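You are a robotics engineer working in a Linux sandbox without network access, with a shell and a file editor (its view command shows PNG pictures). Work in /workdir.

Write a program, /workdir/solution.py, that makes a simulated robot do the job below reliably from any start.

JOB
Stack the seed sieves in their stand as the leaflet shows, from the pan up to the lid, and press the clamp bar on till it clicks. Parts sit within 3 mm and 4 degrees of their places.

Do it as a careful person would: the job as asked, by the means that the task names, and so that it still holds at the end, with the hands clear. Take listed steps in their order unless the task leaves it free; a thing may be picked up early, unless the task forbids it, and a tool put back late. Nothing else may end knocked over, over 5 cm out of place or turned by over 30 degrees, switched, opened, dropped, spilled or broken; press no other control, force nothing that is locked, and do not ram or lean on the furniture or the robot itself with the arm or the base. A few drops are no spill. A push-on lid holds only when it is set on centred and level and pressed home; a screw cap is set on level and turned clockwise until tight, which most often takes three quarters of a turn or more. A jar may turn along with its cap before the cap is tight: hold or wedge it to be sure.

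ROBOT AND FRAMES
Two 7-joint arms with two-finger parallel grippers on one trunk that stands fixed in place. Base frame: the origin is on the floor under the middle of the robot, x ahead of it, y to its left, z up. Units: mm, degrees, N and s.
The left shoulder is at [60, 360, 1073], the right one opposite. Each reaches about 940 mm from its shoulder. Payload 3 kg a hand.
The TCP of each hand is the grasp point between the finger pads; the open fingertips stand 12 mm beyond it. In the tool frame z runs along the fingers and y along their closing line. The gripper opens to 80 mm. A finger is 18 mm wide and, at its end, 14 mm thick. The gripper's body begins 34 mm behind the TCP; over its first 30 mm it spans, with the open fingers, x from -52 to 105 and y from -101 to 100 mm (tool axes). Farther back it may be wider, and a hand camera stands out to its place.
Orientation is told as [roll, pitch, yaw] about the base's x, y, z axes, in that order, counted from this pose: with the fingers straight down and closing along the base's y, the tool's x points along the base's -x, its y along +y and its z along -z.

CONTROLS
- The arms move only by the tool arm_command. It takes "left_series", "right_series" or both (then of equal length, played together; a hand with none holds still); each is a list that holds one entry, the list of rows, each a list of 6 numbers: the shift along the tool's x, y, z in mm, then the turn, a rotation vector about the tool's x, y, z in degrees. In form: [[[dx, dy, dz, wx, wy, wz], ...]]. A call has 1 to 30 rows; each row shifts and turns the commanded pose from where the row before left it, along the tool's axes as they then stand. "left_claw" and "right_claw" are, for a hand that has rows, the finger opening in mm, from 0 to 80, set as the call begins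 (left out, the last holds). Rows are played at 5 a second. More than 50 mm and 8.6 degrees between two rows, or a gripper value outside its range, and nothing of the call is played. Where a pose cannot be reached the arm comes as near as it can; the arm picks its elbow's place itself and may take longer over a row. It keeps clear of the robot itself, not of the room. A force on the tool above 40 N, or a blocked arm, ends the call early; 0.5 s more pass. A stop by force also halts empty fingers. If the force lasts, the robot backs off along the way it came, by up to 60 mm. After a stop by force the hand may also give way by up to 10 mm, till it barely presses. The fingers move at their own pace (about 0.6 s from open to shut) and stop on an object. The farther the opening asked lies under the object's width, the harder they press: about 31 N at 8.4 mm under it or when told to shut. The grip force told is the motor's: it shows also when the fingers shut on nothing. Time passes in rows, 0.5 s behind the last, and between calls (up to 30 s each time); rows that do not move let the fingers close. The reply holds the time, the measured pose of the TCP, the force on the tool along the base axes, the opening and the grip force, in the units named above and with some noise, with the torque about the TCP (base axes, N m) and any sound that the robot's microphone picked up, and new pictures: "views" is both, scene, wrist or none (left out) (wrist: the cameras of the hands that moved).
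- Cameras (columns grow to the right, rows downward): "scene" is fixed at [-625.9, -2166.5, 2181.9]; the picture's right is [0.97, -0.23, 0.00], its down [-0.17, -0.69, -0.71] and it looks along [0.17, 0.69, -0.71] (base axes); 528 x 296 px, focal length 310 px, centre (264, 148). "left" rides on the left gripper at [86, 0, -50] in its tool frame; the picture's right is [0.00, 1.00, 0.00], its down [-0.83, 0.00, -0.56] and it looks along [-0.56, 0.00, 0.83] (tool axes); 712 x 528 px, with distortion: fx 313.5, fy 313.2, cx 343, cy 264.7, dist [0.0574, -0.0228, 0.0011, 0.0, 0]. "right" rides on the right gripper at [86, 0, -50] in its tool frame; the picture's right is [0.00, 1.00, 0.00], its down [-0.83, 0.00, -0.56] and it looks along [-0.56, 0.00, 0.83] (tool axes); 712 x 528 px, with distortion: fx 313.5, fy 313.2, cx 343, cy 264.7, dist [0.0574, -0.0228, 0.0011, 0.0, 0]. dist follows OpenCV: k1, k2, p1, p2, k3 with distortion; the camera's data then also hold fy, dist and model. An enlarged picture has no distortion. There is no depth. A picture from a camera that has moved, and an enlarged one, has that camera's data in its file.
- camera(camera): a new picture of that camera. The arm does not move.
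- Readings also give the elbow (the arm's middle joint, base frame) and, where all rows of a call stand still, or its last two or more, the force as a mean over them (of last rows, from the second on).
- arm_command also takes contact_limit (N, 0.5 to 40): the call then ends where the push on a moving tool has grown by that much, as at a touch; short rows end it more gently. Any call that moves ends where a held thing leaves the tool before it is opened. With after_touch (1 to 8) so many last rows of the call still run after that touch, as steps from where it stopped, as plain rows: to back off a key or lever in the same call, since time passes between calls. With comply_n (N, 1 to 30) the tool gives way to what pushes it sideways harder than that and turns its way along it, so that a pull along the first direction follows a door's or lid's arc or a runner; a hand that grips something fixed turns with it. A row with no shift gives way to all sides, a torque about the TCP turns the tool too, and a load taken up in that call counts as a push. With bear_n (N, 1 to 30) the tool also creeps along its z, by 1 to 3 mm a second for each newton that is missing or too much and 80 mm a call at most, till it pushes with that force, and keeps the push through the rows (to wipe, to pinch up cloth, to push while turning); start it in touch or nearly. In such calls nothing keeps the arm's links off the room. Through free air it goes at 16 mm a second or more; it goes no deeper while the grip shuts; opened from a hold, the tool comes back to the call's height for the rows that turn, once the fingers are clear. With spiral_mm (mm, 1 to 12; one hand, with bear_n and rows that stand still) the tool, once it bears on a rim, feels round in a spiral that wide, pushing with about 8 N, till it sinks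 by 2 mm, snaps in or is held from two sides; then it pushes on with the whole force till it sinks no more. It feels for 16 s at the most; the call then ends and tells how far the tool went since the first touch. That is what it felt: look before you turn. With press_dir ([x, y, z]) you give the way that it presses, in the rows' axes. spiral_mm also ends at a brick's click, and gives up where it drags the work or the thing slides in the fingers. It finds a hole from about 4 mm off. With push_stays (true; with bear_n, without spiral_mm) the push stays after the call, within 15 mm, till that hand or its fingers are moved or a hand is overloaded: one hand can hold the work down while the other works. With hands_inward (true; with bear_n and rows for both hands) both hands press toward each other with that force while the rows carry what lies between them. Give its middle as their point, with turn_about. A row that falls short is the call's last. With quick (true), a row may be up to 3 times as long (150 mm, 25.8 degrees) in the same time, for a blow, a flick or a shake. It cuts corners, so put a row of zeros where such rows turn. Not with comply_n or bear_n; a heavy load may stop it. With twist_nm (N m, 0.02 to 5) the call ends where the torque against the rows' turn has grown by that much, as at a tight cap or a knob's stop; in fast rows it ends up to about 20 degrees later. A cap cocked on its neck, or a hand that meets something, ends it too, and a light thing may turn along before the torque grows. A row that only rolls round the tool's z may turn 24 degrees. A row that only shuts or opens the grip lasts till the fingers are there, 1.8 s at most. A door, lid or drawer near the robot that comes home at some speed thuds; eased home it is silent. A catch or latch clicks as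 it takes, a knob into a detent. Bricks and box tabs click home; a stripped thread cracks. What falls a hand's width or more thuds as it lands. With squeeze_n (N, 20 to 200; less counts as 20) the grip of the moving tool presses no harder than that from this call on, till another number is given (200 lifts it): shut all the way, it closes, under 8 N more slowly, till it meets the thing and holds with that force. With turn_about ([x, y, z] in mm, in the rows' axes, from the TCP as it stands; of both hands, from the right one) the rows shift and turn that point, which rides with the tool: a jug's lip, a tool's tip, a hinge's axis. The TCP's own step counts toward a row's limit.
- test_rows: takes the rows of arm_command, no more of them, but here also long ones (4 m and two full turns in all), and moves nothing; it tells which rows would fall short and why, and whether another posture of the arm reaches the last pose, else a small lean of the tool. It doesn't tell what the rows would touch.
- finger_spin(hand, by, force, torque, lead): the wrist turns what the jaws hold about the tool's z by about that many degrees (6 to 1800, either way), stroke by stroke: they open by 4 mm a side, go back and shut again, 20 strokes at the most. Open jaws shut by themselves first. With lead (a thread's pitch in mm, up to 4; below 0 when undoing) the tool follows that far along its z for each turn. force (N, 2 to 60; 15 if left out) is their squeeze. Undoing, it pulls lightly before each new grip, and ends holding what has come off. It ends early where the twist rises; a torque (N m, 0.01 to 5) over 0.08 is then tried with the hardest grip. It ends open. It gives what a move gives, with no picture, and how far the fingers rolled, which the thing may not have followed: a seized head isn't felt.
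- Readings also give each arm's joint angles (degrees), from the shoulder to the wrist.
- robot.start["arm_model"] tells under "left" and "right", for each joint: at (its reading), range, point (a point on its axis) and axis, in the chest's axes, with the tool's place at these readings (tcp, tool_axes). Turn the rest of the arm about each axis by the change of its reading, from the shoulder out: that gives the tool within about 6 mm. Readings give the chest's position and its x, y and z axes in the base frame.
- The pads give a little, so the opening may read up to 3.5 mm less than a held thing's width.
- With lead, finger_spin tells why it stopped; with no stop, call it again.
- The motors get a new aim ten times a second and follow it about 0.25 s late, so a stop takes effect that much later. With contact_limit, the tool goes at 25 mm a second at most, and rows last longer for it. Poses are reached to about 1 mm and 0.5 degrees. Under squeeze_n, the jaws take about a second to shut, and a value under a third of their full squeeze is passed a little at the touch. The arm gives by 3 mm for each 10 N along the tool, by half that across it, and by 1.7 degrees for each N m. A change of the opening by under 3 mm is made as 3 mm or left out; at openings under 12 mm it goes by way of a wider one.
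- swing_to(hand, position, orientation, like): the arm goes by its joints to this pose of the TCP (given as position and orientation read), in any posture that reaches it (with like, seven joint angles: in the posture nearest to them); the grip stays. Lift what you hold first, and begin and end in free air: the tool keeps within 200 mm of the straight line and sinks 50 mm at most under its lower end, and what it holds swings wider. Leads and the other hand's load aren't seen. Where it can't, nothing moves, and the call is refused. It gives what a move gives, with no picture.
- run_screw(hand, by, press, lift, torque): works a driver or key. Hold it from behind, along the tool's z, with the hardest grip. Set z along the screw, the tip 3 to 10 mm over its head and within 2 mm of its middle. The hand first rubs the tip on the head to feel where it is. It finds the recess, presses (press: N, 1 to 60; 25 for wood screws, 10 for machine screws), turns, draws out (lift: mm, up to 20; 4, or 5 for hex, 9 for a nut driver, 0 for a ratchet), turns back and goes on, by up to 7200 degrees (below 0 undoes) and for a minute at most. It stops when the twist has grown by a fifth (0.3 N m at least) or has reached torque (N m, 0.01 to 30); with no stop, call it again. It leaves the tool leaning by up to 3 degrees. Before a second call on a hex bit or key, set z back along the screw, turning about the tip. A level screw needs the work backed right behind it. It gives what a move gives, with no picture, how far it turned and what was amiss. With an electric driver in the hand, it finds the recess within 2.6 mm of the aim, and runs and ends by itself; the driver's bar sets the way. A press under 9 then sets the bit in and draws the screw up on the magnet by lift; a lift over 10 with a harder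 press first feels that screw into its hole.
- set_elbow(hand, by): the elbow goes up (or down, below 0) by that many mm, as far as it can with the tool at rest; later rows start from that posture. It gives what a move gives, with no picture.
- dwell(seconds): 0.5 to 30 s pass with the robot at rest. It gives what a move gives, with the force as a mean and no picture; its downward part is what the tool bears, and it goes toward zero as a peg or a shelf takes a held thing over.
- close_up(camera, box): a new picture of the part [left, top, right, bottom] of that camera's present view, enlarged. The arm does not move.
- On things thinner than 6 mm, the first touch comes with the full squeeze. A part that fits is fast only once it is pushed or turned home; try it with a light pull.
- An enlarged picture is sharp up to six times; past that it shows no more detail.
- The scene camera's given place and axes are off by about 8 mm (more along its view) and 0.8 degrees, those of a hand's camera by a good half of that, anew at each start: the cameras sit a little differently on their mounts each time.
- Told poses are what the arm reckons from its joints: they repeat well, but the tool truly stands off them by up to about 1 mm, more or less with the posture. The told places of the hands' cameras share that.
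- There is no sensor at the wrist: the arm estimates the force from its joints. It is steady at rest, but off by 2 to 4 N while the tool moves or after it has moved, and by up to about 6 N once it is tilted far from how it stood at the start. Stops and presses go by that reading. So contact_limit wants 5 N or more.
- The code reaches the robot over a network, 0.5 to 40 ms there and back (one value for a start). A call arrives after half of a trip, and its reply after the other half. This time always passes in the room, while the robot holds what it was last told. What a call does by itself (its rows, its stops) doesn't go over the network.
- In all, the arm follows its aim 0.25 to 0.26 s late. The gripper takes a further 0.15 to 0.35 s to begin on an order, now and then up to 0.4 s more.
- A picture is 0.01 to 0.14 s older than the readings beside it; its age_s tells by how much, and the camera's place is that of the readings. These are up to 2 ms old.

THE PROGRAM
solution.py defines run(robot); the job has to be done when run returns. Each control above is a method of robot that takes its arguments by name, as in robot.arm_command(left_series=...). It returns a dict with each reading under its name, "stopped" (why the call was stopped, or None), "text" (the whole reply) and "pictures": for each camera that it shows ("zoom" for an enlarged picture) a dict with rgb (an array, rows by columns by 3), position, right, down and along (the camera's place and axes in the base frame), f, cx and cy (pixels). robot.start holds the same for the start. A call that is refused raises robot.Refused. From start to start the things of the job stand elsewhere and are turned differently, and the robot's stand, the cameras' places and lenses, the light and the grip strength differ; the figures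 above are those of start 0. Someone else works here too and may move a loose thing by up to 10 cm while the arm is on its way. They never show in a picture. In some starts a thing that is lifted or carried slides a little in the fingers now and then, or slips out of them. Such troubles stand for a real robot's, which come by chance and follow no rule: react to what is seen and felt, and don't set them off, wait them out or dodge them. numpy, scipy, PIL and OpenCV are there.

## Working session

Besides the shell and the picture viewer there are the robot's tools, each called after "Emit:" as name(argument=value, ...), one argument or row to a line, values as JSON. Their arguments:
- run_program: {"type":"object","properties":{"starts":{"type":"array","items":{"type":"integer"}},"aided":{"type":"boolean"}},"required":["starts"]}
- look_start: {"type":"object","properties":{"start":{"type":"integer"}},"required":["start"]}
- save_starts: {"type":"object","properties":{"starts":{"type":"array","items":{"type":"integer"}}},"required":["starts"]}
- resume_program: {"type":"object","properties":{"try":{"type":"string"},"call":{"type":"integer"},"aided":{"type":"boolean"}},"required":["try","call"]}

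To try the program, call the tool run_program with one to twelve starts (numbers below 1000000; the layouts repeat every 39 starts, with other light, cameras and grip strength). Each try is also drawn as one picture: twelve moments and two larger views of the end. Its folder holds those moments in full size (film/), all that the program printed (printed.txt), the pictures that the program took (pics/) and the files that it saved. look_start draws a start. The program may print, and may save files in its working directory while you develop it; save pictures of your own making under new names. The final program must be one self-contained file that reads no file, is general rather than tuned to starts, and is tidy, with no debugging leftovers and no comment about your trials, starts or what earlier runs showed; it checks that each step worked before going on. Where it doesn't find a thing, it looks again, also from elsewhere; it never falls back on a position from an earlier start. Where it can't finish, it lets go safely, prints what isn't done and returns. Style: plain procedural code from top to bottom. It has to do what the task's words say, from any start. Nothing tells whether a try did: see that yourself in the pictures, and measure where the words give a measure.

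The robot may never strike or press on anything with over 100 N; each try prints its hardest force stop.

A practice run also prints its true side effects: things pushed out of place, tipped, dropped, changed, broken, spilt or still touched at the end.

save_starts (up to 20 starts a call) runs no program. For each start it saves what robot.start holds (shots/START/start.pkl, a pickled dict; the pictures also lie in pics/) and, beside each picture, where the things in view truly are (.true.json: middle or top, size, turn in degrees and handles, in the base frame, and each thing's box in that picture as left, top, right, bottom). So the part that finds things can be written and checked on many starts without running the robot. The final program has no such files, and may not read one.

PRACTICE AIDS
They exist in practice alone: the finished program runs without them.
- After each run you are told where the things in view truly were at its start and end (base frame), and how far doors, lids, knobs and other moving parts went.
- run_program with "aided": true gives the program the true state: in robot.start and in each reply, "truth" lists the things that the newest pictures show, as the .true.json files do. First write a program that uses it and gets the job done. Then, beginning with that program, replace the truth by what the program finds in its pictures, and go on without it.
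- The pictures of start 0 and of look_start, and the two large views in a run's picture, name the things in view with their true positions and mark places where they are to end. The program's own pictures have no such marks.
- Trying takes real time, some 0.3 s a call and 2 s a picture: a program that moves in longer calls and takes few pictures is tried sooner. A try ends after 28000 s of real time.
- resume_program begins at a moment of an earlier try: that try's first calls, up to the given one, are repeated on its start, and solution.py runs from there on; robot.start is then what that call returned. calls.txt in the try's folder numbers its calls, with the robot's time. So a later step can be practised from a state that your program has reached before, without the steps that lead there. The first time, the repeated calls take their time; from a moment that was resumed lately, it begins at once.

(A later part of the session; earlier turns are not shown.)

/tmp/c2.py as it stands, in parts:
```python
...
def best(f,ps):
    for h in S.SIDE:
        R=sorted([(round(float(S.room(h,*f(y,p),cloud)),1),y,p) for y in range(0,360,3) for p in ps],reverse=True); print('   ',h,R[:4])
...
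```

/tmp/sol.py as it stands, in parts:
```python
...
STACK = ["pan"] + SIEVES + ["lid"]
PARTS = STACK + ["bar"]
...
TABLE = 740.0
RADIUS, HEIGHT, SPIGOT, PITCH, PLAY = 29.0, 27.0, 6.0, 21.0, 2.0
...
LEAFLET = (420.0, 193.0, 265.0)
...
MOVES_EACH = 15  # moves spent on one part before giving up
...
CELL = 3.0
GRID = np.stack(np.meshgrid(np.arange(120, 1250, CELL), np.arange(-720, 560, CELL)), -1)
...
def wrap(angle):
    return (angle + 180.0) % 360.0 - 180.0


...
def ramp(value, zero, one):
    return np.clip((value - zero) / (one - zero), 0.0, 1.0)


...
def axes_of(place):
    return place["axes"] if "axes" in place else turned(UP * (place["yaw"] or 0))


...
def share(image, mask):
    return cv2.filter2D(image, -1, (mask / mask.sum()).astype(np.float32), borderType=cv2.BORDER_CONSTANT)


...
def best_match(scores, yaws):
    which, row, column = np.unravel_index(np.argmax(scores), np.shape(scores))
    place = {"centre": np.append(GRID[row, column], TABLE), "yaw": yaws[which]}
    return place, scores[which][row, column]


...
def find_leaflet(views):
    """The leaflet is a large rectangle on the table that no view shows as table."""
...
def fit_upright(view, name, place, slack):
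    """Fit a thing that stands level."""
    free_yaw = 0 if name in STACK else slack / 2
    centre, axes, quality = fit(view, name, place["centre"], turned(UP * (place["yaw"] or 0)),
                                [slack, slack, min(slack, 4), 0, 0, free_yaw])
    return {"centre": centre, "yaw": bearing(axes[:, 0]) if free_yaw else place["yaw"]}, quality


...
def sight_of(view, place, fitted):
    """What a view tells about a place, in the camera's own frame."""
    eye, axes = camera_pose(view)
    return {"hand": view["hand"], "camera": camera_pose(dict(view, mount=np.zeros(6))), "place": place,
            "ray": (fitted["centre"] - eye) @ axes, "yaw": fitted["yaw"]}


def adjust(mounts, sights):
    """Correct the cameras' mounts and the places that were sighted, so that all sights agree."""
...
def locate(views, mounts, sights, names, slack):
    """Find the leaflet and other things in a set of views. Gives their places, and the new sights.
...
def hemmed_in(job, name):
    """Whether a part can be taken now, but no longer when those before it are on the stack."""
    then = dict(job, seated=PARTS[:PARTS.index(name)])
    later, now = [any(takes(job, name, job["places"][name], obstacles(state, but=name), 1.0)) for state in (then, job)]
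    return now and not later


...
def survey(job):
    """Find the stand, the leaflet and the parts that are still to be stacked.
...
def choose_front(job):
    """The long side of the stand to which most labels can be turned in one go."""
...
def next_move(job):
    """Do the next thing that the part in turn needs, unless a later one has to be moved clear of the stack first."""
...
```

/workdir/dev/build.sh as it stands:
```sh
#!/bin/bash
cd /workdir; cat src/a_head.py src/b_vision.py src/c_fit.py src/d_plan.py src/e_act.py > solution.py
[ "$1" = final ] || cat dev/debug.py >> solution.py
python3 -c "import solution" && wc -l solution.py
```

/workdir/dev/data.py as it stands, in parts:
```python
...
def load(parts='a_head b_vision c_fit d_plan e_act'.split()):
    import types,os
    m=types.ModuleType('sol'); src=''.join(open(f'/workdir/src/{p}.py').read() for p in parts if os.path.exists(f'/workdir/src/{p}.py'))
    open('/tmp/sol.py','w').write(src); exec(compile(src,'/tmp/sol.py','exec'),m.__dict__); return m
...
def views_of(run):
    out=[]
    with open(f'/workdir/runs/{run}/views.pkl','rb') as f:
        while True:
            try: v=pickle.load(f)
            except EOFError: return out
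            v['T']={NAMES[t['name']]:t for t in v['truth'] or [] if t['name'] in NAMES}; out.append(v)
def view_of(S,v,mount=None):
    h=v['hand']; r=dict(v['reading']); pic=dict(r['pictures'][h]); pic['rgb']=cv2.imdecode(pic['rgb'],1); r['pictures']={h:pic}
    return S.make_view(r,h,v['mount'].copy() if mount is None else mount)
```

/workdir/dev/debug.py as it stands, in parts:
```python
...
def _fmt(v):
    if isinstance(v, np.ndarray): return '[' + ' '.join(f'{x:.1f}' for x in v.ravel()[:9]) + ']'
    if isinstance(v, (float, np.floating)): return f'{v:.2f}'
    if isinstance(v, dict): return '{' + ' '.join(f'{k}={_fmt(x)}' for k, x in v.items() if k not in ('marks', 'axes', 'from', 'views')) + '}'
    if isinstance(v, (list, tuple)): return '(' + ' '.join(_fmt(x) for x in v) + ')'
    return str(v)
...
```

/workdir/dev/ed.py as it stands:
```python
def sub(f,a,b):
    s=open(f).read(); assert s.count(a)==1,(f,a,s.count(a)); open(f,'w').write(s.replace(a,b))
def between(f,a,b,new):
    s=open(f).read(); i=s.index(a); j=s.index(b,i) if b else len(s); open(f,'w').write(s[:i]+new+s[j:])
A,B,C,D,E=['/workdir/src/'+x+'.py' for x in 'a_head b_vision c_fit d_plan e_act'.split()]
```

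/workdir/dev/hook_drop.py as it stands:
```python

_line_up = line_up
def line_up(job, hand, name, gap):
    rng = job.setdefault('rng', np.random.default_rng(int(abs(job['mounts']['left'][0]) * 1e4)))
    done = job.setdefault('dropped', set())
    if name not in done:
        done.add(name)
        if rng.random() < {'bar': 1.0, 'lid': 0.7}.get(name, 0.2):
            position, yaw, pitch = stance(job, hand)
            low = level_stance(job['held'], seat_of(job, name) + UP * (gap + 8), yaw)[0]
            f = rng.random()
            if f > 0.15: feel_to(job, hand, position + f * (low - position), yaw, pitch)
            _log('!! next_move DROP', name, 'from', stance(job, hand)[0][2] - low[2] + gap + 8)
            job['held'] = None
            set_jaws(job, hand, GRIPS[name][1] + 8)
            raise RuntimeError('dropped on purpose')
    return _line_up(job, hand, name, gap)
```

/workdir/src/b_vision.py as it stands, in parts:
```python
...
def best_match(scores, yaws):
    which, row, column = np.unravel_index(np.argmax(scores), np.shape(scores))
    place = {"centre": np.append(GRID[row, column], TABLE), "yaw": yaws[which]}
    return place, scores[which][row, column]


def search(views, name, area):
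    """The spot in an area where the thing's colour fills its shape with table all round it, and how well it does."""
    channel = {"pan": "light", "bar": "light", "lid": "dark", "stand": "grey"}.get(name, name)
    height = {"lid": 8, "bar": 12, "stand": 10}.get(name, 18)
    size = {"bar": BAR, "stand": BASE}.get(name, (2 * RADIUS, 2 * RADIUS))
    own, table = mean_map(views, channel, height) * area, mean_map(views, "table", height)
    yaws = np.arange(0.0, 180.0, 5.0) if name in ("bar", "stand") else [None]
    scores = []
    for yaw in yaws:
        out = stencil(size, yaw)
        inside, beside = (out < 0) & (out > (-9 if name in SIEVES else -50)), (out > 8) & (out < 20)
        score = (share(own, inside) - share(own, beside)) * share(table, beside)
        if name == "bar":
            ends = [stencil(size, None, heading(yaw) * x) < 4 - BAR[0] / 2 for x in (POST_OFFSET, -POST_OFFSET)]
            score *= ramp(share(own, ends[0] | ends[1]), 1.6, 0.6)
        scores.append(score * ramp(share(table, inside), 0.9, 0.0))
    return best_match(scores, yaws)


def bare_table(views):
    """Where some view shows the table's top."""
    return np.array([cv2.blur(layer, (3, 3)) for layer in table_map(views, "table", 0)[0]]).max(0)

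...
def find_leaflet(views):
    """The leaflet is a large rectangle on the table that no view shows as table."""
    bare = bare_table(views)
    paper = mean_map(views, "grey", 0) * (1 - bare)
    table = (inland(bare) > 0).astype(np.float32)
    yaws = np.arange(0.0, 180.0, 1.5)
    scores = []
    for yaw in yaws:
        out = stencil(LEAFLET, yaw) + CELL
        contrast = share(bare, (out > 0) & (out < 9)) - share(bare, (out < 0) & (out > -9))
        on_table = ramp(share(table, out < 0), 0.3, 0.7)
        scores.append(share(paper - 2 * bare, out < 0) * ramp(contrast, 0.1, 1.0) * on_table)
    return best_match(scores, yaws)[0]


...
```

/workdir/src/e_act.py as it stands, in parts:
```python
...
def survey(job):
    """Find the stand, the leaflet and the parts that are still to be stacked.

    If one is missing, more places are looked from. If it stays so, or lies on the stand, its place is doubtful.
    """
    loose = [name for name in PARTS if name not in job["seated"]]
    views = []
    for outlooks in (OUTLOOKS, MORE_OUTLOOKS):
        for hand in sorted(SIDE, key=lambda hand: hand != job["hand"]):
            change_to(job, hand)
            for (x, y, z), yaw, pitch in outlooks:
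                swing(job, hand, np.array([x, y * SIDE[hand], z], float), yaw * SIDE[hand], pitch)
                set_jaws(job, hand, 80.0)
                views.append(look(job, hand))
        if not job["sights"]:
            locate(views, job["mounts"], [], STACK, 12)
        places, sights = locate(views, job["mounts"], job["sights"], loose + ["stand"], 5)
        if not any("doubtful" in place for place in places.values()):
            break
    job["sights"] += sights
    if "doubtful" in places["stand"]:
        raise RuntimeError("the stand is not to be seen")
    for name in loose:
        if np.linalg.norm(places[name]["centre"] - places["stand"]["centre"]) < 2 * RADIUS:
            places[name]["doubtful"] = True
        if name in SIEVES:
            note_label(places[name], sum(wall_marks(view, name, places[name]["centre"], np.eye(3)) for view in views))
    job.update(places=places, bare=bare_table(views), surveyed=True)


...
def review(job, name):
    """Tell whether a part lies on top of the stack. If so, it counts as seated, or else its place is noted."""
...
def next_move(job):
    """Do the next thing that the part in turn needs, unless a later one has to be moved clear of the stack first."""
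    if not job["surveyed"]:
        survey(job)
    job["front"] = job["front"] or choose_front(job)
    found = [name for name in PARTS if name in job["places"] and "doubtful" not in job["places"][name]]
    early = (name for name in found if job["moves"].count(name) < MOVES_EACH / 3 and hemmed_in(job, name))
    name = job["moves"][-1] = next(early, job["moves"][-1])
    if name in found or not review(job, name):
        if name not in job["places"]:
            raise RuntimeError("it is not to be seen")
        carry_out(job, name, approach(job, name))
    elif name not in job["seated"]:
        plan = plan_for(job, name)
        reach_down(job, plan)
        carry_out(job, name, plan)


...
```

View /workdir/view/m.png

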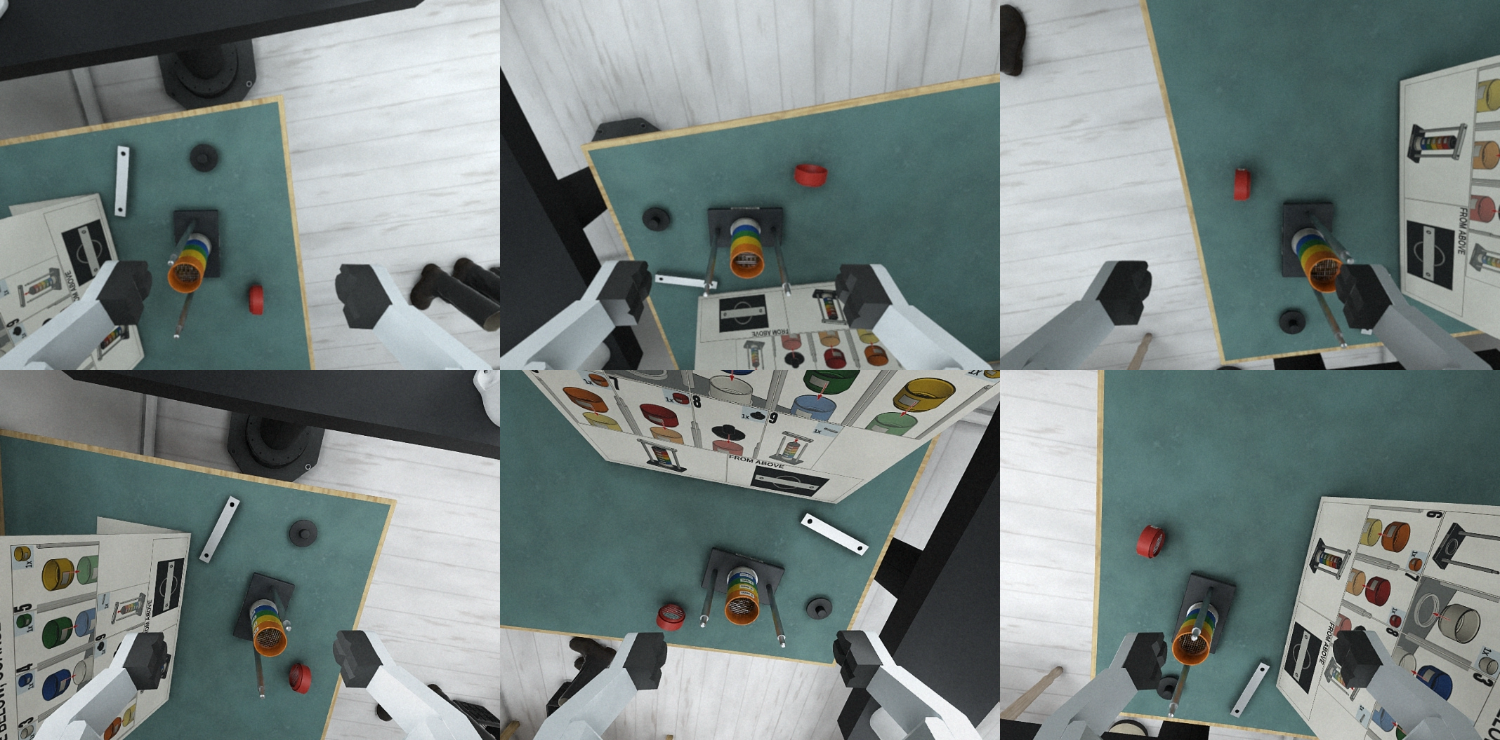

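```bash
cd /workdir && cat > /tmp/c.py <<'EOF'
import sys; sys.path.insert(0,'dev')
from data import *
import os,time
S=load()
for i,f in enumerate(sorted(glob.glob('/tmp/maps/*.pkl'))):
    if i%2!=int(sys.argv[1]) or '024_start96' in f: continue
    run=os.path.basename(f)[:-4]; out,T=pickle.load(open(f,'rb'))
    V=views_of(run); g=V[:6]; later=V[6:]
    mounts={h:next((v['mount'] for v in later if v['hand']==h),np.zeros(6)) for h in S.SIDE}
    views=[view_of(S,v,mounts[v['hand']].copy()) for v in g]
    d={n:np.hypot(*(S.GRID-np.array(T[n]['centre'][:2])).transpose(2,0,1)) for n in T}
    for n in ('pan','lid'):
        m=out[n].astype('f')
        for r in range(4):
            k=np.unravel_index(m.argmax(),m.shape); sc=m[k]
            if sc<0.15: break
            place={'centre':np.append(S.GRID[k],740.),'yaw':None}
            near=min(d,key=lambda o:d[o][k]); near=near if d[near][k]<(90 if near in('stand','bar') else 30) else 'else'
            q=sorted((S.fit_upright(v,n,place,5)[1] for v in views),reverse=True)
            print(run,n,'TRUE' if d[n][k]<12 else 'false',near,f'{sc:.2f}',' '.join(f'{x:.2f}' for x in q[:4]))
            m[np.hypot(*(S.GRID-S.GRID[k]).transpose(2,0,1))<45]=0
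EOF
(python3 /tmp/c.py 0 > /tmp/q0 & python3 /tmp/c.py 1 > /tmp/q1; wait); for n in pan lid; do echo $n; cat /tmp/q0 /tmp/q1 | grep " $n TRUE" | sort -k7 -n | head -5;  cat /tmp/q0 /tmp/q1 | grep " $n false" | sort -k7 -n -r | head -8; done
```

```text
pan
011_start84 pan TRUE pan 0.27 0.95 0.71 0.71 0.61
029_start201 pan TRUE pan 0.28 0.93 0.72 0.70 0.61
018_start123 pan TRUE pan 0.29 0.95 0.73 0.67 0.63
018_start116 pan TRUE pan 0.64 1.00 0.87 0.84 0.83
026_start179 pan TRUE pan 0.46 1.00 0.90 0.88 0.63
025_start158 pan false blue 0.16 0.30 0.28 0.21 0.13
016_start104 pan false bar 0.16 0.28 0.24 0.20 0.15
015_start96 pan false bar 0.15 0.25 0.23 0.16 0.15
011_start80 pan false blue 0.18 0.30 0.22 0.17 0.14
025_start190 pan false bar 0.16 0.21 0.21 0.18 0.15
016_start111 pan false bar 0.21 0.33 0.21 0.16 0.16
011_start88 pan false blue 0.17 0.22 0.21 0.16 0.08
029_start210 pan false bar 0.18 0.22 0.20 0.18 0.17
lid
021_start0 lid TRUE lid 0.62 1.00 0.94 0.83 0.81
014_start90 lid TRUE lid 0.35 0.97 0.95 0.65 0.49
020_start0 lid TRUE lid 0.72 1.00 0.95 0.81 0.80
029_start207 lid TRUE lid 0.39 1.00 0.95 0.90 0.85
015_start97 lid TRUE lid 0.60 1.00 0.96 0.96 0.94
025_start155 lid false pan 0.35 0.92 0.89 0.77 0.66
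029_start202 lid false pan 0.30 0.90 0.88 0.88 0.69
029_start218 lid false red 0.37 0.87 0.87 0.77 0.74
025_start158 lid false orange 0.32 0.93 0.87 0.79 0.79
018_start116 lid false pan 0.38 0.90 0.87 0.78 0.71
011_start86 lid false pan 0.32 0.93 0.87 0.79 0.73
016_start113 lid false orange 0.34 0.86 0.86 0.80 0.76
029_start208 lid false pan 0.32 0.88 0.85 0.83 0.71
```

```bash
cd /workdir && PYTHONPATH=dev python3 - <<'EOF'
from ed import *
between(B,'\n\ndef open_table',None,'\n')
between(C,'def locate(',None,'''def locate(views, mounts, sights, names, slack):
    """Find the leaflet and other things in a set of views. Gives their places, and the new sights.

    A place is doubtful unless more than one view confirms it. No thing is sought where another has been found.
    """
    leaflet = find_leaflet(views)
    local = (GRID - leaflet["centre"][:2]) @ axes_of(leaflet)[:2, :2]
    area = np.any(np.abs(local) > np.array(LEAFLET[:2]) / 2 + 2 * CELL, axis=-1)
    places, new = {"leaflet": leaflet}, []
    for name in names:
        place, score = search(views, name, area)
        fits = [(view, *fit_upright(view, name, place, slack)) for view in views] if score > 0.1 else []
        own = [sight_of(view, place, fitted) for view, fitted, quality in fits if quality > 0.6]
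        places[name] = place if len(own) > 1 else dict(place, doubtful=True)
        if len(own) > 1:
            new += own
            if place["yaw"] is None:
                area &= np.linalg.norm(GRID - place["centre"][:2], axis=-1) > RADIUS
            else:
                place["yaw"] += np.median([wrap(sight["yaw"] - place["yaw"]) for sight in own])
    adjust(mounts, sights + new)
    return places, new

''')
EOF
cat > dev/t_survey.py <<'EOF'
"""Replay every saved survey from zero mounts; print what is wrong or marginal."""
import sys; sys.path.insert(0,'/workdir/dev')
from data import *
import os,time
S=load(); best=S.best_match; log={}
def bm(scores,yaws):
    p,sc=best(scores,yaws); m=np.max(scores,0)
    log['last']=(sc,m[np.hypot(*(S.GRID-p['centre'][:2]).transpose(2,0,1))>60].max()); return p,sc
S.best_match=bm; srch=S.search
def search(views,name,area):
    r=srch(views,name,area); log[name]=log['last']; return r
S.search=search
runs=sorted(r for r in os.listdir('runs') if os.path.exists(f'runs/{r}/views.pkl') and r!='024_start96')
for run in runs[int(sys.argv[1])::2]:
    V=views_of(run); groups=[]; last=False
    for v in V:
        s='survey' in v['by']
        if s and (not last or v['n']-groups[-1][-1]['n']>6): groups.append([])
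        if s: groups[-1].append(v)
        last=s
    if not groups or not groups[0][0]['T'] or len(groups[0])<6: continue
    mounts={h:np.zeros(6) for h in S.SIDE}; sights=[]
    for g in groups[:1]+([g for g in groups[1:5 if '207' in run else None] if len(g)>6] if run[:3] in('026','027','029') else []):
        views=[view_of(S,v,mounts[v['hand']]) for v in g]; T={}
        for v in g: T.update(v['T'])
        loose=[n for n in S.PARTS if n not in g[0]['seated']]
        if not sights: S.locate(views,mounts,[],S.STACK,12)
        P,new=S.locate(views,mounts,sights,loose+['stand'],5); sights+=new
        for n,p in P.items():
            e=np.hypot(*(p['centre'][:2]-T[n]['centre'][:2])) if n in T else -1
            sc,second=log.get(n,(1,0))
            print(run,g[0]['n'],n,f'margin {sc-second:.2f} sc {sc:.2f} err {e:.1f}','DOUBT' if 'doubtful' in p else '', 'z',T[n]['centre'][2] if n in T else 0,flush=True)
EOF
(python3 dev/t_survey.py 0 > /tmp/q0 & python3 dev/t_survey.py 1 > /tmp/q1; wait); cat /tmp/q0 /tmp/q1 | grep -v DOUBT | sort -k5 -n | head -12; echo; cat /tmp/q0 /tmp/q1 | grep -v DOUBT | grep -v leaflet | sort -k9 -n -r | head -8; echo;  cat /tmp/q0 /tmp/q1 | grep leaflet | sort -k9 -n -r | head -3; echo; cat /tmp/q0 /tmp/q1 | grep DOUBT
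```

```text
Still running in the background as job /tmp/bash_jobs.1000/3a7b506c4bdc (pid 9373).
```

```bash
cat /tmp/bash_jobs.1000/3a7b506c4bdc/std*
```

```text
029_start201 5 pan margin 0.07 sc 0.28 err 1.3  z 753.0
018_start123 5 pan margin 0.08 sc 0.29 err 1.8  z 753.0
027_start179 114 lid margin 0.09 sc 0.36 err 2.9  z 756.0
011_start84 5 pan margin 0.10 sc 0.28 err 1.6  z 753.0
014_start90 5 lid margin 0.11 sc 0.35 err 2.6  z 753.0
027_start179 35 lid margin 0.12 sc 0.35 err 3.0  z 756.0
029_start207 68 lid margin 0.12 sc 0.41 err 1.9  z 753.0
029_start207 101 lid margin 0.13 sc 0.41 err 1.7  z 753.0
029_start207 134 lid margin 0.13 sc 0.41 err 1.4  z 753.0
029_start207 35 lid margin 0.13 sc 0.41 err 2.2  z 753.0
016_start107 4 bar margin 0.16 sc 0.37 err 0.4  z 746.0
029_start207 5 lid margin 0.16 sc 0.40 err 3.3  z 753.0

023_start109 4 green margin 0.44 sc 0.44 err 4.6  z 753.0
016_start109 5 green margin 0.44 sc 0.45 err 4.4  z 753.0
029_start195 4 lid margin 0.46 sc 0.70 err 4.3  z 753.0
025_start155 5 lid margin 0.60 sc 0.85 err 3.8  z 753.0
023_start109 4 yellow margin 0.76 sc 0.79 err 3.7  z 753.0
011_start84 5 bar margin 0.52 sc 0.75 err 3.7  z 746.0
011_start81 5 green margin 0.65 sc 0.66 err 3.6  z 753.0
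023_start109 4 bar margin 0.23 sc 0.45 err 3.5  z 746.0

029_start201 5 leaflet margin 1.00 sc 1.00 err 7.3  z 873.0
029_start208 118 leaflet margin 1.00 sc 1.00 err 7.2  z 873.0
029_start201 161 leaflet margin 1.00 sc 1.00 err 7.1  z 873.0

026_start189 70 pan margin 0.01 sc 0.19 err 633.9 DOUBT z 767.0
029_start195 75 green margin 0.03 sc 0.04 err 35.8 DOUBT z 809.0
029_start195 204 lid margin 0.10 sc 0.23 err 53.3 DOUBT z 893.0
029_start201 161 yellow margin 0.01 sc 0.04 err 61.1 DOUBT z 830.0
029_start201 285 lid margin 0.01 sc 0.22 err 54.1 DOUBT z 893.0
029_start201 335 bar margin 0.03 sc 0.20 err 444.9 DOUBT z 914.0
029_start207 35 pan margin 0.03 sc 0.18 err 528.4 DOUBT z 767.0
029_start207 68 pan margin 0.03 sc 0.18 err 527.9 DOUBT z 767.0
029_start207 101 pan margin 0.03 sc 0.18 err 532.6 DOUBT z 767.0
029_start207 134 pan margin 0.03 sc 0.18 err 530.3 DOUBT z 767.0
029_start210 33 pan margin 0.01 sc 0.18 err 139.4 DOUBT z 767.0
029_start210 83 blue margin 0.02 sc 0.04 err 24.2 DOUBT z 788.0
029_start210 177 yellow margin 0.01 sc 0.05 err 520.2 DOUBT z 830.0
029_start210 236 orange margin 0.01 sc 0.03 err 54.3 DOUBT z 851.0
029_start210 307 lid margin 0.00 sc 0.21 err 55.9 DOUBT z 893.0
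029_start210 357 bar margin 0.02 sc 0.21 err 310.1 DOUBT z 914.0
027_start179 35 blue margin 0.24 sc 0.24 err 8.1 DOUBT z 769.0
027_start179 114 blue margin 0.24 sc 0.25 err 6.4 DOUBT z 769.0
029_start199 262 lid margin 0.05 sc 0.24 err 57.4 DOUBT z 893.0
029_start199 309 bar margin 0.05 sc 0.20 err 559.7 DOUBT z 914.0
029_start202 153 orange margin 0.00 sc 0.02 err 44.3 DOUBT z 851.0
029_start202 229 lid margin 0.07 sc 0.26 err 54.4 DOUBT z 893.0
029_start202 295 bar margin 0.01 sc 0.20 err 352.0 DOUBT z 914.0
029_start202 335 bar margin 0.01 sc 0.20 err 685.2 DOUBT z 914.0
029_start202 370 bar margin 0.01 sc 0.20 err 354.5 DOUBT z 914.0
029_start208 118 yellow margin 0.01 sc 0.03 err 70.2 DOUBT z 830.0
029_start208 272 bar margin 0.01 sc 0.20 err 545.0 DOUBT z 914.0
029_start218 34 pan margin 0.00 sc 0.17 err 480.0 DOUBT z 767.0
029_start218 207 lid margin 0.09 sc 0.26 err 53.3 DOUBT z 893.0
029_start218 255 bar margin 0.05 sc 0.22 err 585.1 DOUBT z 914.0
```

```bash
cd /workdir && PYTHONPATH=dev python3 - <<'EOF'
from ed import *
sub(B,'''    place = {"centre": np.append(GRID[row, column], TABLE), "yaw": yaws[which]}
    return place, scores[which][row, column]
''','''    return {"centre": np.append(GRID[row, column], TABLE), "yaw": yaws[which]}
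''')
sub(B,'''    """The spot in an area where the thing's colour fills its shape with table all round it, and how well it does."""
''','''    """The few places in an area where the thing's colour best fills its shape, with table all round it."""
''')
sub(B,'''        scores.append(score * ramp(share(table, inside), 0.9, 0.0))
    return best_match(scores, yaws)
''','''        scores.append(score * ramp(share(table, inside), 0.9, 0.0))
    scores, least, places = np.array(scores), 0.7 * np.max(scores), []
    while not places or len(places) < 3 and scores.max() > least:
        places.append(best_match(scores, yaws))
        scores *= np.linalg.norm(GRID - places[-1]["centre"][:2], axis=-1) > size[0]
    return places
''')
sub(B,'''    return best_match(scores, yaws)[0]
''','''    return best_match(scores, yaws)
''')
between(C,'def locate(',None,'''def confirm(views, name, place, slack):
    """The sights of a thing that stands at a place, if more than one view shows it there. Corrects the place's yaw."""
    fits = [(view, *fit_upright(view, name, place, slack)) for view in views]
    sights = [sight_of(view, place, fitted) for view, fitted, quality in fits if quality > 0.6]
    if len(sights) < 2:
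        return []
    if place["yaw"] is not None:
        place["yaw"] += np.median([wrap(sight["yaw"] - place["yaw"]) for sight in sights])
    return sights


def locate(job, views, names, slack):
    """Find the leaflet and other things in a set of views. Gives their places, and the new sights.

    No thing is sought where another has been found. If no likely place is confirmed, they take turns as a doubtful one.
    """
    leaflet = find_leaflet(views)
    local = (GRID - leaflet["centre"][:2]) @ axes_of(leaflet)[:2, :2]
    area = np.any(np.abs(local) > np.array(LEAFLET[:2]) / 2 + 2 * CELL, axis=-1)
    places, new = {"leaflet": leaflet}, []
    for name in names:
        likely = search(views, name, area)
        places[name] = dict(likely[len(job["moves"]) % len(likely)], doubtful=True)
        for place in likely:
            sights = confirm(views, name, place, slack)
            if sights:
                places[name], new = place, new + sights
                area &= np.linalg.norm(GRID - place["centre"][:2], axis=-1) > RADIUS * (name in STACK)
                break
    adjust(job["mounts"], job["sights"] + new)
    return places, new

''')
sub(E,'''            locate(views, job["mounts"], [], STACK, 12)
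        places, sights = locate(views, job["mounts"], job["sights"], loose + ["stand"], 5)
''','''            locate(job, views, STACK, 12)
        places, sights = locate(job, views, loose + ["stand"], 5)
''')
sub(E,'''    if name in found or not review(job, name):
''','''    if name in found and job["moves"].count(name) <= MOVES_EACH / 3 or not review(job, name):
''')
EOF
sed -n '/^def next_move/,/^def clear_hands/p' src/e_act.py
```

```text
def next_move(job):
    """Do the next thing that the part in turn needs, unless a later one has to be moved clear of the stack first."""
    if not job["surveyed"]:
        survey(job)
    job["front"] = job["front"] or choose_front(job)
    found = [name for name in PARTS if name in job["places"] and "doubtful" not in job["places"][name]]
    early = (name for name in found if job["moves"].count(name) < MOVES_EACH / 3 and hemmed_in(job, name))
    name = job["moves"][-1] = next(early, job["moves"][-1])
    if name in found and job["moves"].count(name) <= MOVES_EACH / 3 or not review(job, name):
        if name not in job["places"]:
            raise RuntimeError("it is not to be seen")
        carry_out(job, name, approach(job, name))
    elif name not in job["seated"]:
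        plan = plan_for(job, name)
        reach_down(job, plan)
        carry_out(job, name, plan)


def clear_hands(job):
```

```bash
cd /workdir && PYTHONPATH=dev python3 - <<'EOF'
from ed import *
between(E,'def next_move(job):','        if name not in job["places"]:\n            raise RuntimeError("it is not to be seen")','''def next_move(job):
    """Do the next thing that the part in turn needs, unless a later one has to be moved clear of the stack first.

    A part that has not surely been found on the table, or that takes many moves, is first looked for on the stack.
    """
    if not job["surveyed"]:
        survey(job)
    job["front"] = job["front"] or choose_front(job)
    found = [name for name in PARTS if name in job["places"] and "doubtful" not in job["places"][name]
             and job["moves"].count(name) <= MOVES_EACH / 3]
    name = job["moves"][-1] = next((name for name in found if hemmed_in(job, name)), job["moves"][-1])
    if name in found or not review(job, name):
''')
s=open('dev/t_survey.py').read()
s=s[:s.index('S=load();')]+'S=load()\n'+s[s.index('runs=sorted'):]
s=s.replace("mounts={h:np.zeros(6) for h in S.SIDE}; sights=[]","mounts={h:np.zeros(6) for h in S.SIDE}; sights=[]; job=dict(mounts=mounts,sights=sights,moves=[])")
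s=s.replace("S.locate(views,mounts,[],S.STACK,12)","S.locate(job,views,S.STACK,12)").replace("S.locate(views,mounts,sights,loose+['stand'],5)","S.locate(job,views,loose+['stand'],5)")
s=s.replace("            sc,second=log.get(n,(1,0))\n","").replace("margin {sc-second:.2f} sc {sc:.2f} ","")
open('dev/t_survey.py','w').write(s)
EOF
awk 'length>120{print FILENAME": "FNR}' src/*.py
(python3 dev/t_survey.py 0 > /tmp/q0 & python3 dev/t_survey.py 1 > /tmp/q1; wait); cat /tmp/q0 /tmp/q1 | grep -v DOUBT | grep -v leaflet | sort -k5 -n -r | head -4; echo;  cat /tmp/q0 /tmp/q1 | grep leaflet | sort -k5 -n -r | head -1; echo; cat /tmp/q0 /tmp/q1 | grep DOUBT | awk '$8<760 || $8==769'; cat /tmp/q0 /tmp/q1 | grep -c DOUBT
```

```text
Still running in the background as job /tmp/bash_jobs.1000/7fe52e2a6318 (pid 9649).
```

```bash
cat /tmp/bash_jobs.1000/7fe52e2a6318/std*; cd /workdir; dev/build.sh; cat dev/judge.py
```

```text
029_start201 161 yellow err 63.7  z 830.0
029_start210 83 blue err 16.8  z 788.0
023_start109 4 green err 4.6  z 753.0
016_start109 5 green err 4.4  z 753.0

029_start201 5 leaflet err 7.3  z 873.0

027_start179 35 blue err 8.1 DOUBT z 769.0
027_start179 114 blue err 6.4 DOUBT z 769.0
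27
1446 solution.py
"""Summary of the logs of a batch."""
import sys,glob,re
for d in sorted(sum([glob.glob(f'/workdir/runs/{p}*') for p in sys.argv[1:]],[])):
    try: L=open(d+'/log.txt').read().split('\n')
    except OSError: continue
    print(d.split('/')[-1], L[-2][:12])
    for i,l in enumerate(L):
        if re.search(r'!! (next_move|set_down|not seated)|TIPPED|blocked|REFUSED|passed its limit|Error|thud|fall',l) or (re.search('PLAN .*(end=|None)',l)): print('    ',re.sub(r' elbow.*','',l)[:200])
```

```bash
cd /workdir && PYTHONPATH=dev python3 - <<'EOF'
from ed import *
sub(B,'''    return {"centre": np.append(GRID[row, column], TABLE), "yaw": yaws[which]}
''','''    return {"centre": np.append(GRID[row, column], TABLE), "yaw": yaws[which], "score": scores[which][row, column]}
''')
sub(C,'''    if len(sights) < 2:
        return []
''','''    if len(sights) < 2 or place["score"] < 0.1:
        return []
''')
EOF
sed -i "s/('marks', 'axes', 'from', 'views')/('marks', 'axes', 'from', 'views', 'score')/" dev/debug.py
sed -i 's/^runs=sorted(r for r in os.listdir(.runs.) if /runs=sorted(r for r in os.listdir("runs") if r.startswith(tuple(sys.argv[2:]) or "0") and /' dev/t_survey.py
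(python3 dev/t_survey.py 0 029_start201 029_start210 > /tmp/q0 & python3 dev/t_survey.py 1 029_start201 029_start210 > /tmp/q1; wait); cat /tmp/q0 /tmp/q1 | grep -v DOUBT | grep -v leaflet | sort -k5 -n -r | head -3; dev/build.sh; cat dev/hook_drop.py >> solution.py; awk 'length>120{print FILENAME": "FNR}' src/*.py
```

```text
029_start201 335 stand err 2.6  z 832.0
029_start201 5 yellow err 2.2  z 753.0
029_start201 5 lid err 2.1  z 753.0
1446 solution.py
```

Emit:
run_program(
  starts=[207,202,240,246],
  aided=true,
)

```text
start 207: the program ran to its end; ended at 1059 s after 461 calls; force stops 0; side effects: none; picture: runs/030_start207/film.png
truly, at the start (base frame, mm): sieve stand middle [557.0, -100.0, 832.0], turned -174.0 degrees; seed pan middle [512.0, -255.0, 753.0], turned 114.0 degrees; blue sieve middle [840.0, 49.0, 753.0], turned 162.0 degrees; yellow sieve middle [784.0, -74.0, 753.0], turned -145.0 degrees; orange sieve middle [447.0, 44.0, 753.0], turned -7.0 degrees; red sieve middle [579.0, 12.0, 753.0], turned -72.0 degrees; sieve lid middle [262.0, -245.0, 753.0], turned -5.0 degrees; clamp bar middle [404.0, -133.0, 746.0], turned -90.0 degrees; leaflet middle [581.0, -439.0, 873.0], turned -178.0 degrees
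truly, at the end (base frame, mm): sieve stand middle [557.0, -100.0, 832.0], turned -174.0 degrees; seed pan middle [558.0, -100.0, 767.0], turned 114.0 degrees; blue sieve middle [558.0, -101.0, 788.0], turned -174.0 degrees; green sieve middle [558.0, -101.0, 809.0], turned -174.0 degrees; yellow sieve middle [557.0, -100.0, 830.0], turned -174.0 degrees; orange sieve middle [557.0, -100.0, 851.0], turned -173.0 degrees; red sieve middle [558.0, -101.0, 872.0], turned -176.0 degrees; sieve lid middle [558.0, -101.0, 893.0], turned -10.0 degrees; clamp bar middle [557.0, -100.0, 913.0], turned -174.0 degrees
blue: it slipped out of the fingers
blue: it slipped out of the fingers
yellow: it slipped out of the fingers
red: dropped on purpose
lid: dropped on purpose
bar: it slipped out of the fingers
bar: dropped on purpose
The sieves are stacked and the bar has clicked home.

start 202: the program ran to its end; ended at 678 s after 311 calls; force stops 0; side effects: none; picture: runs/030_start202/film.png
truly, at the start (base frame, mm): sieve stand middle [441.0, 77.0, 832.0], turned -78.0 degrees; seed pan middle [304.0, 10.0, 753.0], turned 31.0 degrees; blue sieve middle [630.0, 148.0, 753.0], turned 62.0 degrees; green sieve middle [365.0, -105.0, 753.0], turned 84.0 degrees; yellow sieve middle [833.0, -49.0, 753.0], turned 58.0 degrees; orange sieve middle [663.0, -100.0, 753.0], turned -135.0 degrees; red sieve middle [762.0, 48.0, 753.0], turned 92.0 degrees; sieve lid middle [485.0, -115.0, 753.0], turned 39.0 degrees; clamp bar middle [564.0, 10.0, 746.0], turned -96.0 degrees; leaflet middle [638.0, -297.0, 873.0], turned 177.0 degrees
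truly, at the end (base frame, mm): sieve stand middle [441.0, 77.0, 832.0], turned -78.0 degrees; seed pan middle [441.0, 77.0, 767.0], turned 30.0 degrees; blue sieve middle [441.0, 77.0, 788.0], turned -79.0 degrees; green sieve middle [441.0, 77.0, 809.0], turned -79.0 degrees; yellow sieve middle [441.0, 77.0, 830.0], turned -78.0 degrees; orange sieve middle [442.0, 77.0, 851.0], turned -78.0 degrees; red sieve middle [441.0, 77.0, 872.0], turned -77.0 degrees; sieve lid middle [441.0, 77.0, 893.0], turned 39.0 degrees; clamp bar middle [441.0, 77.0, 913.0], turned -78.0 degrees
green: it is not where it was
yellow: dropped on purpose
bar: dropped on purpose
The sieves are stacked and the bar has clicked home.

start 240: the program ran to its end; ended at 873 s after 359 calls; force stops 0; side effects: none; picture: runs/030_start240/film.png
truly, at the start (base frame, mm): sieve stand middle [607.0, 44.0, 832.0], turned -6.0 degrees; seed pan middle [651.0, 171.0, 753.0], turned -15.0 degrees; blue sieve middle [417.0, 108.0, 753.0], turned -115.0 degrees; green sieve middle [310.0, 2.0, 753.0], turned -72.0 degrees; yellow sieve middle [845.0, -142.0, 753.0], turned 82.0 degrees; orange sieve middle [475.0, -49.0, 753.0], turned 173.0 degrees; red sieve middle [744.0, -32.0, 753.0], turned -165.0 degrees; sieve lid middle [775.0, 97.0, 753.0], turned 95.0 degrees; clamp bar middle [331.0, -132.0, 746.0], turned 51.0 degrees; leaflet middle [566.0, -334.0, 873.0], turned -173.0 degrees
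truly, at the end (base frame, mm): sieve stand middle [607.0, 44.0, 832.0], turned -6.0 degrees; seed pan middle [608.0, 44.0, 767.0], turned -13.0 degrees; blue sieve middle [608.0, 45.0, 788.0], turned -5.0 degrees; green sieve middle [607.0, 45.0, 809.0], turned -5.0 degrees; yellow sieve middle [607.0, 45.0, 830.0], turned -5.0 degrees; orange sieve middle [608.0, 44.0, 851.0], turned -5.0 degrees; red sieve middle [608.0, 44.0, 872.0], turned -5.0 degrees; sieve lid middle [607.0, 44.0, 893.0], turned 94.0 degrees; clamp bar middle [607.0, 44.0, 913.0], turned -6.0 degrees
blue: it slipped out of the fingers
bar: dropped on purpose
The sieves are stacked and the bar has clicked home.

start 246: the program ran to its end; ended at 854 s after 369 calls; force stops 0; side effects: none; picture: runs/030_start246/film.png
truly, at the start (base frame, mm): sieve stand middle [557.0, -100.0, 832.0], turned -174.0 degrees; seed pan middle [512.0, -255.0, 753.0], turned 114.0 degrees; blue sieve middle [840.0, 49.0, 753.0], turned 162.0 degrees; green sieve middle [316.0, 26.0, 753.0], turned -45.0 degrees; yellow sieve middle [784.0, -74.0, 753.0], turned -145.0 degrees; orange sieve middle [447.0, 44.0, 753.0], turned -7.0 degrees; red sieve middle [579.0, 12.0, 753.0], turned -72.0 degrees; sieve lid middle [262.0, -245.0, 753.0], turned -5.0 degrees; clamp bar middle [404.0, -133.0, 746.0], turned -90.0 degrees; leaflet middle [580.0, -439.0, 873.0], turned -178.0 degrees
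truly, at the end (base frame, mm): sieve stand middle [557.0, -100.0, 832.0], turned -174.0 degrees; seed pan middle [557.0, -99.0, 767.0], turned 115.0 degrees; blue sieve middle [558.0, -99.0, 788.0], turned -175.0 degrees; green sieve middle [557.0, -99.0, 809.0], turned -174.0 degrees; yellow sieve middle [557.0, -100.0, 830.0], turned -174.0 degrees; orange sieve middle [557.0, -101.0, 851.0], turned -174.0 degrees; red sieve middle [557.0, -101.0, 872.0], turned -175.0 degrees; sieve lid middle [557.0, -102.0, 893.0], turned -5.0 degrees; clamp bar middle [557.0, -100.0, 913.0], turned 6.0 degrees
pan: dropped on purpose
blue: dropped on purpose
lid: dropped on purpose
bar: dropped on purpose
The sieves are stacked and the bar has clicked home.
```

```bash
cd /workdir && dev/build.sh && cp -r src /tmp/src_v7
```

```text
1446 solution.py
```

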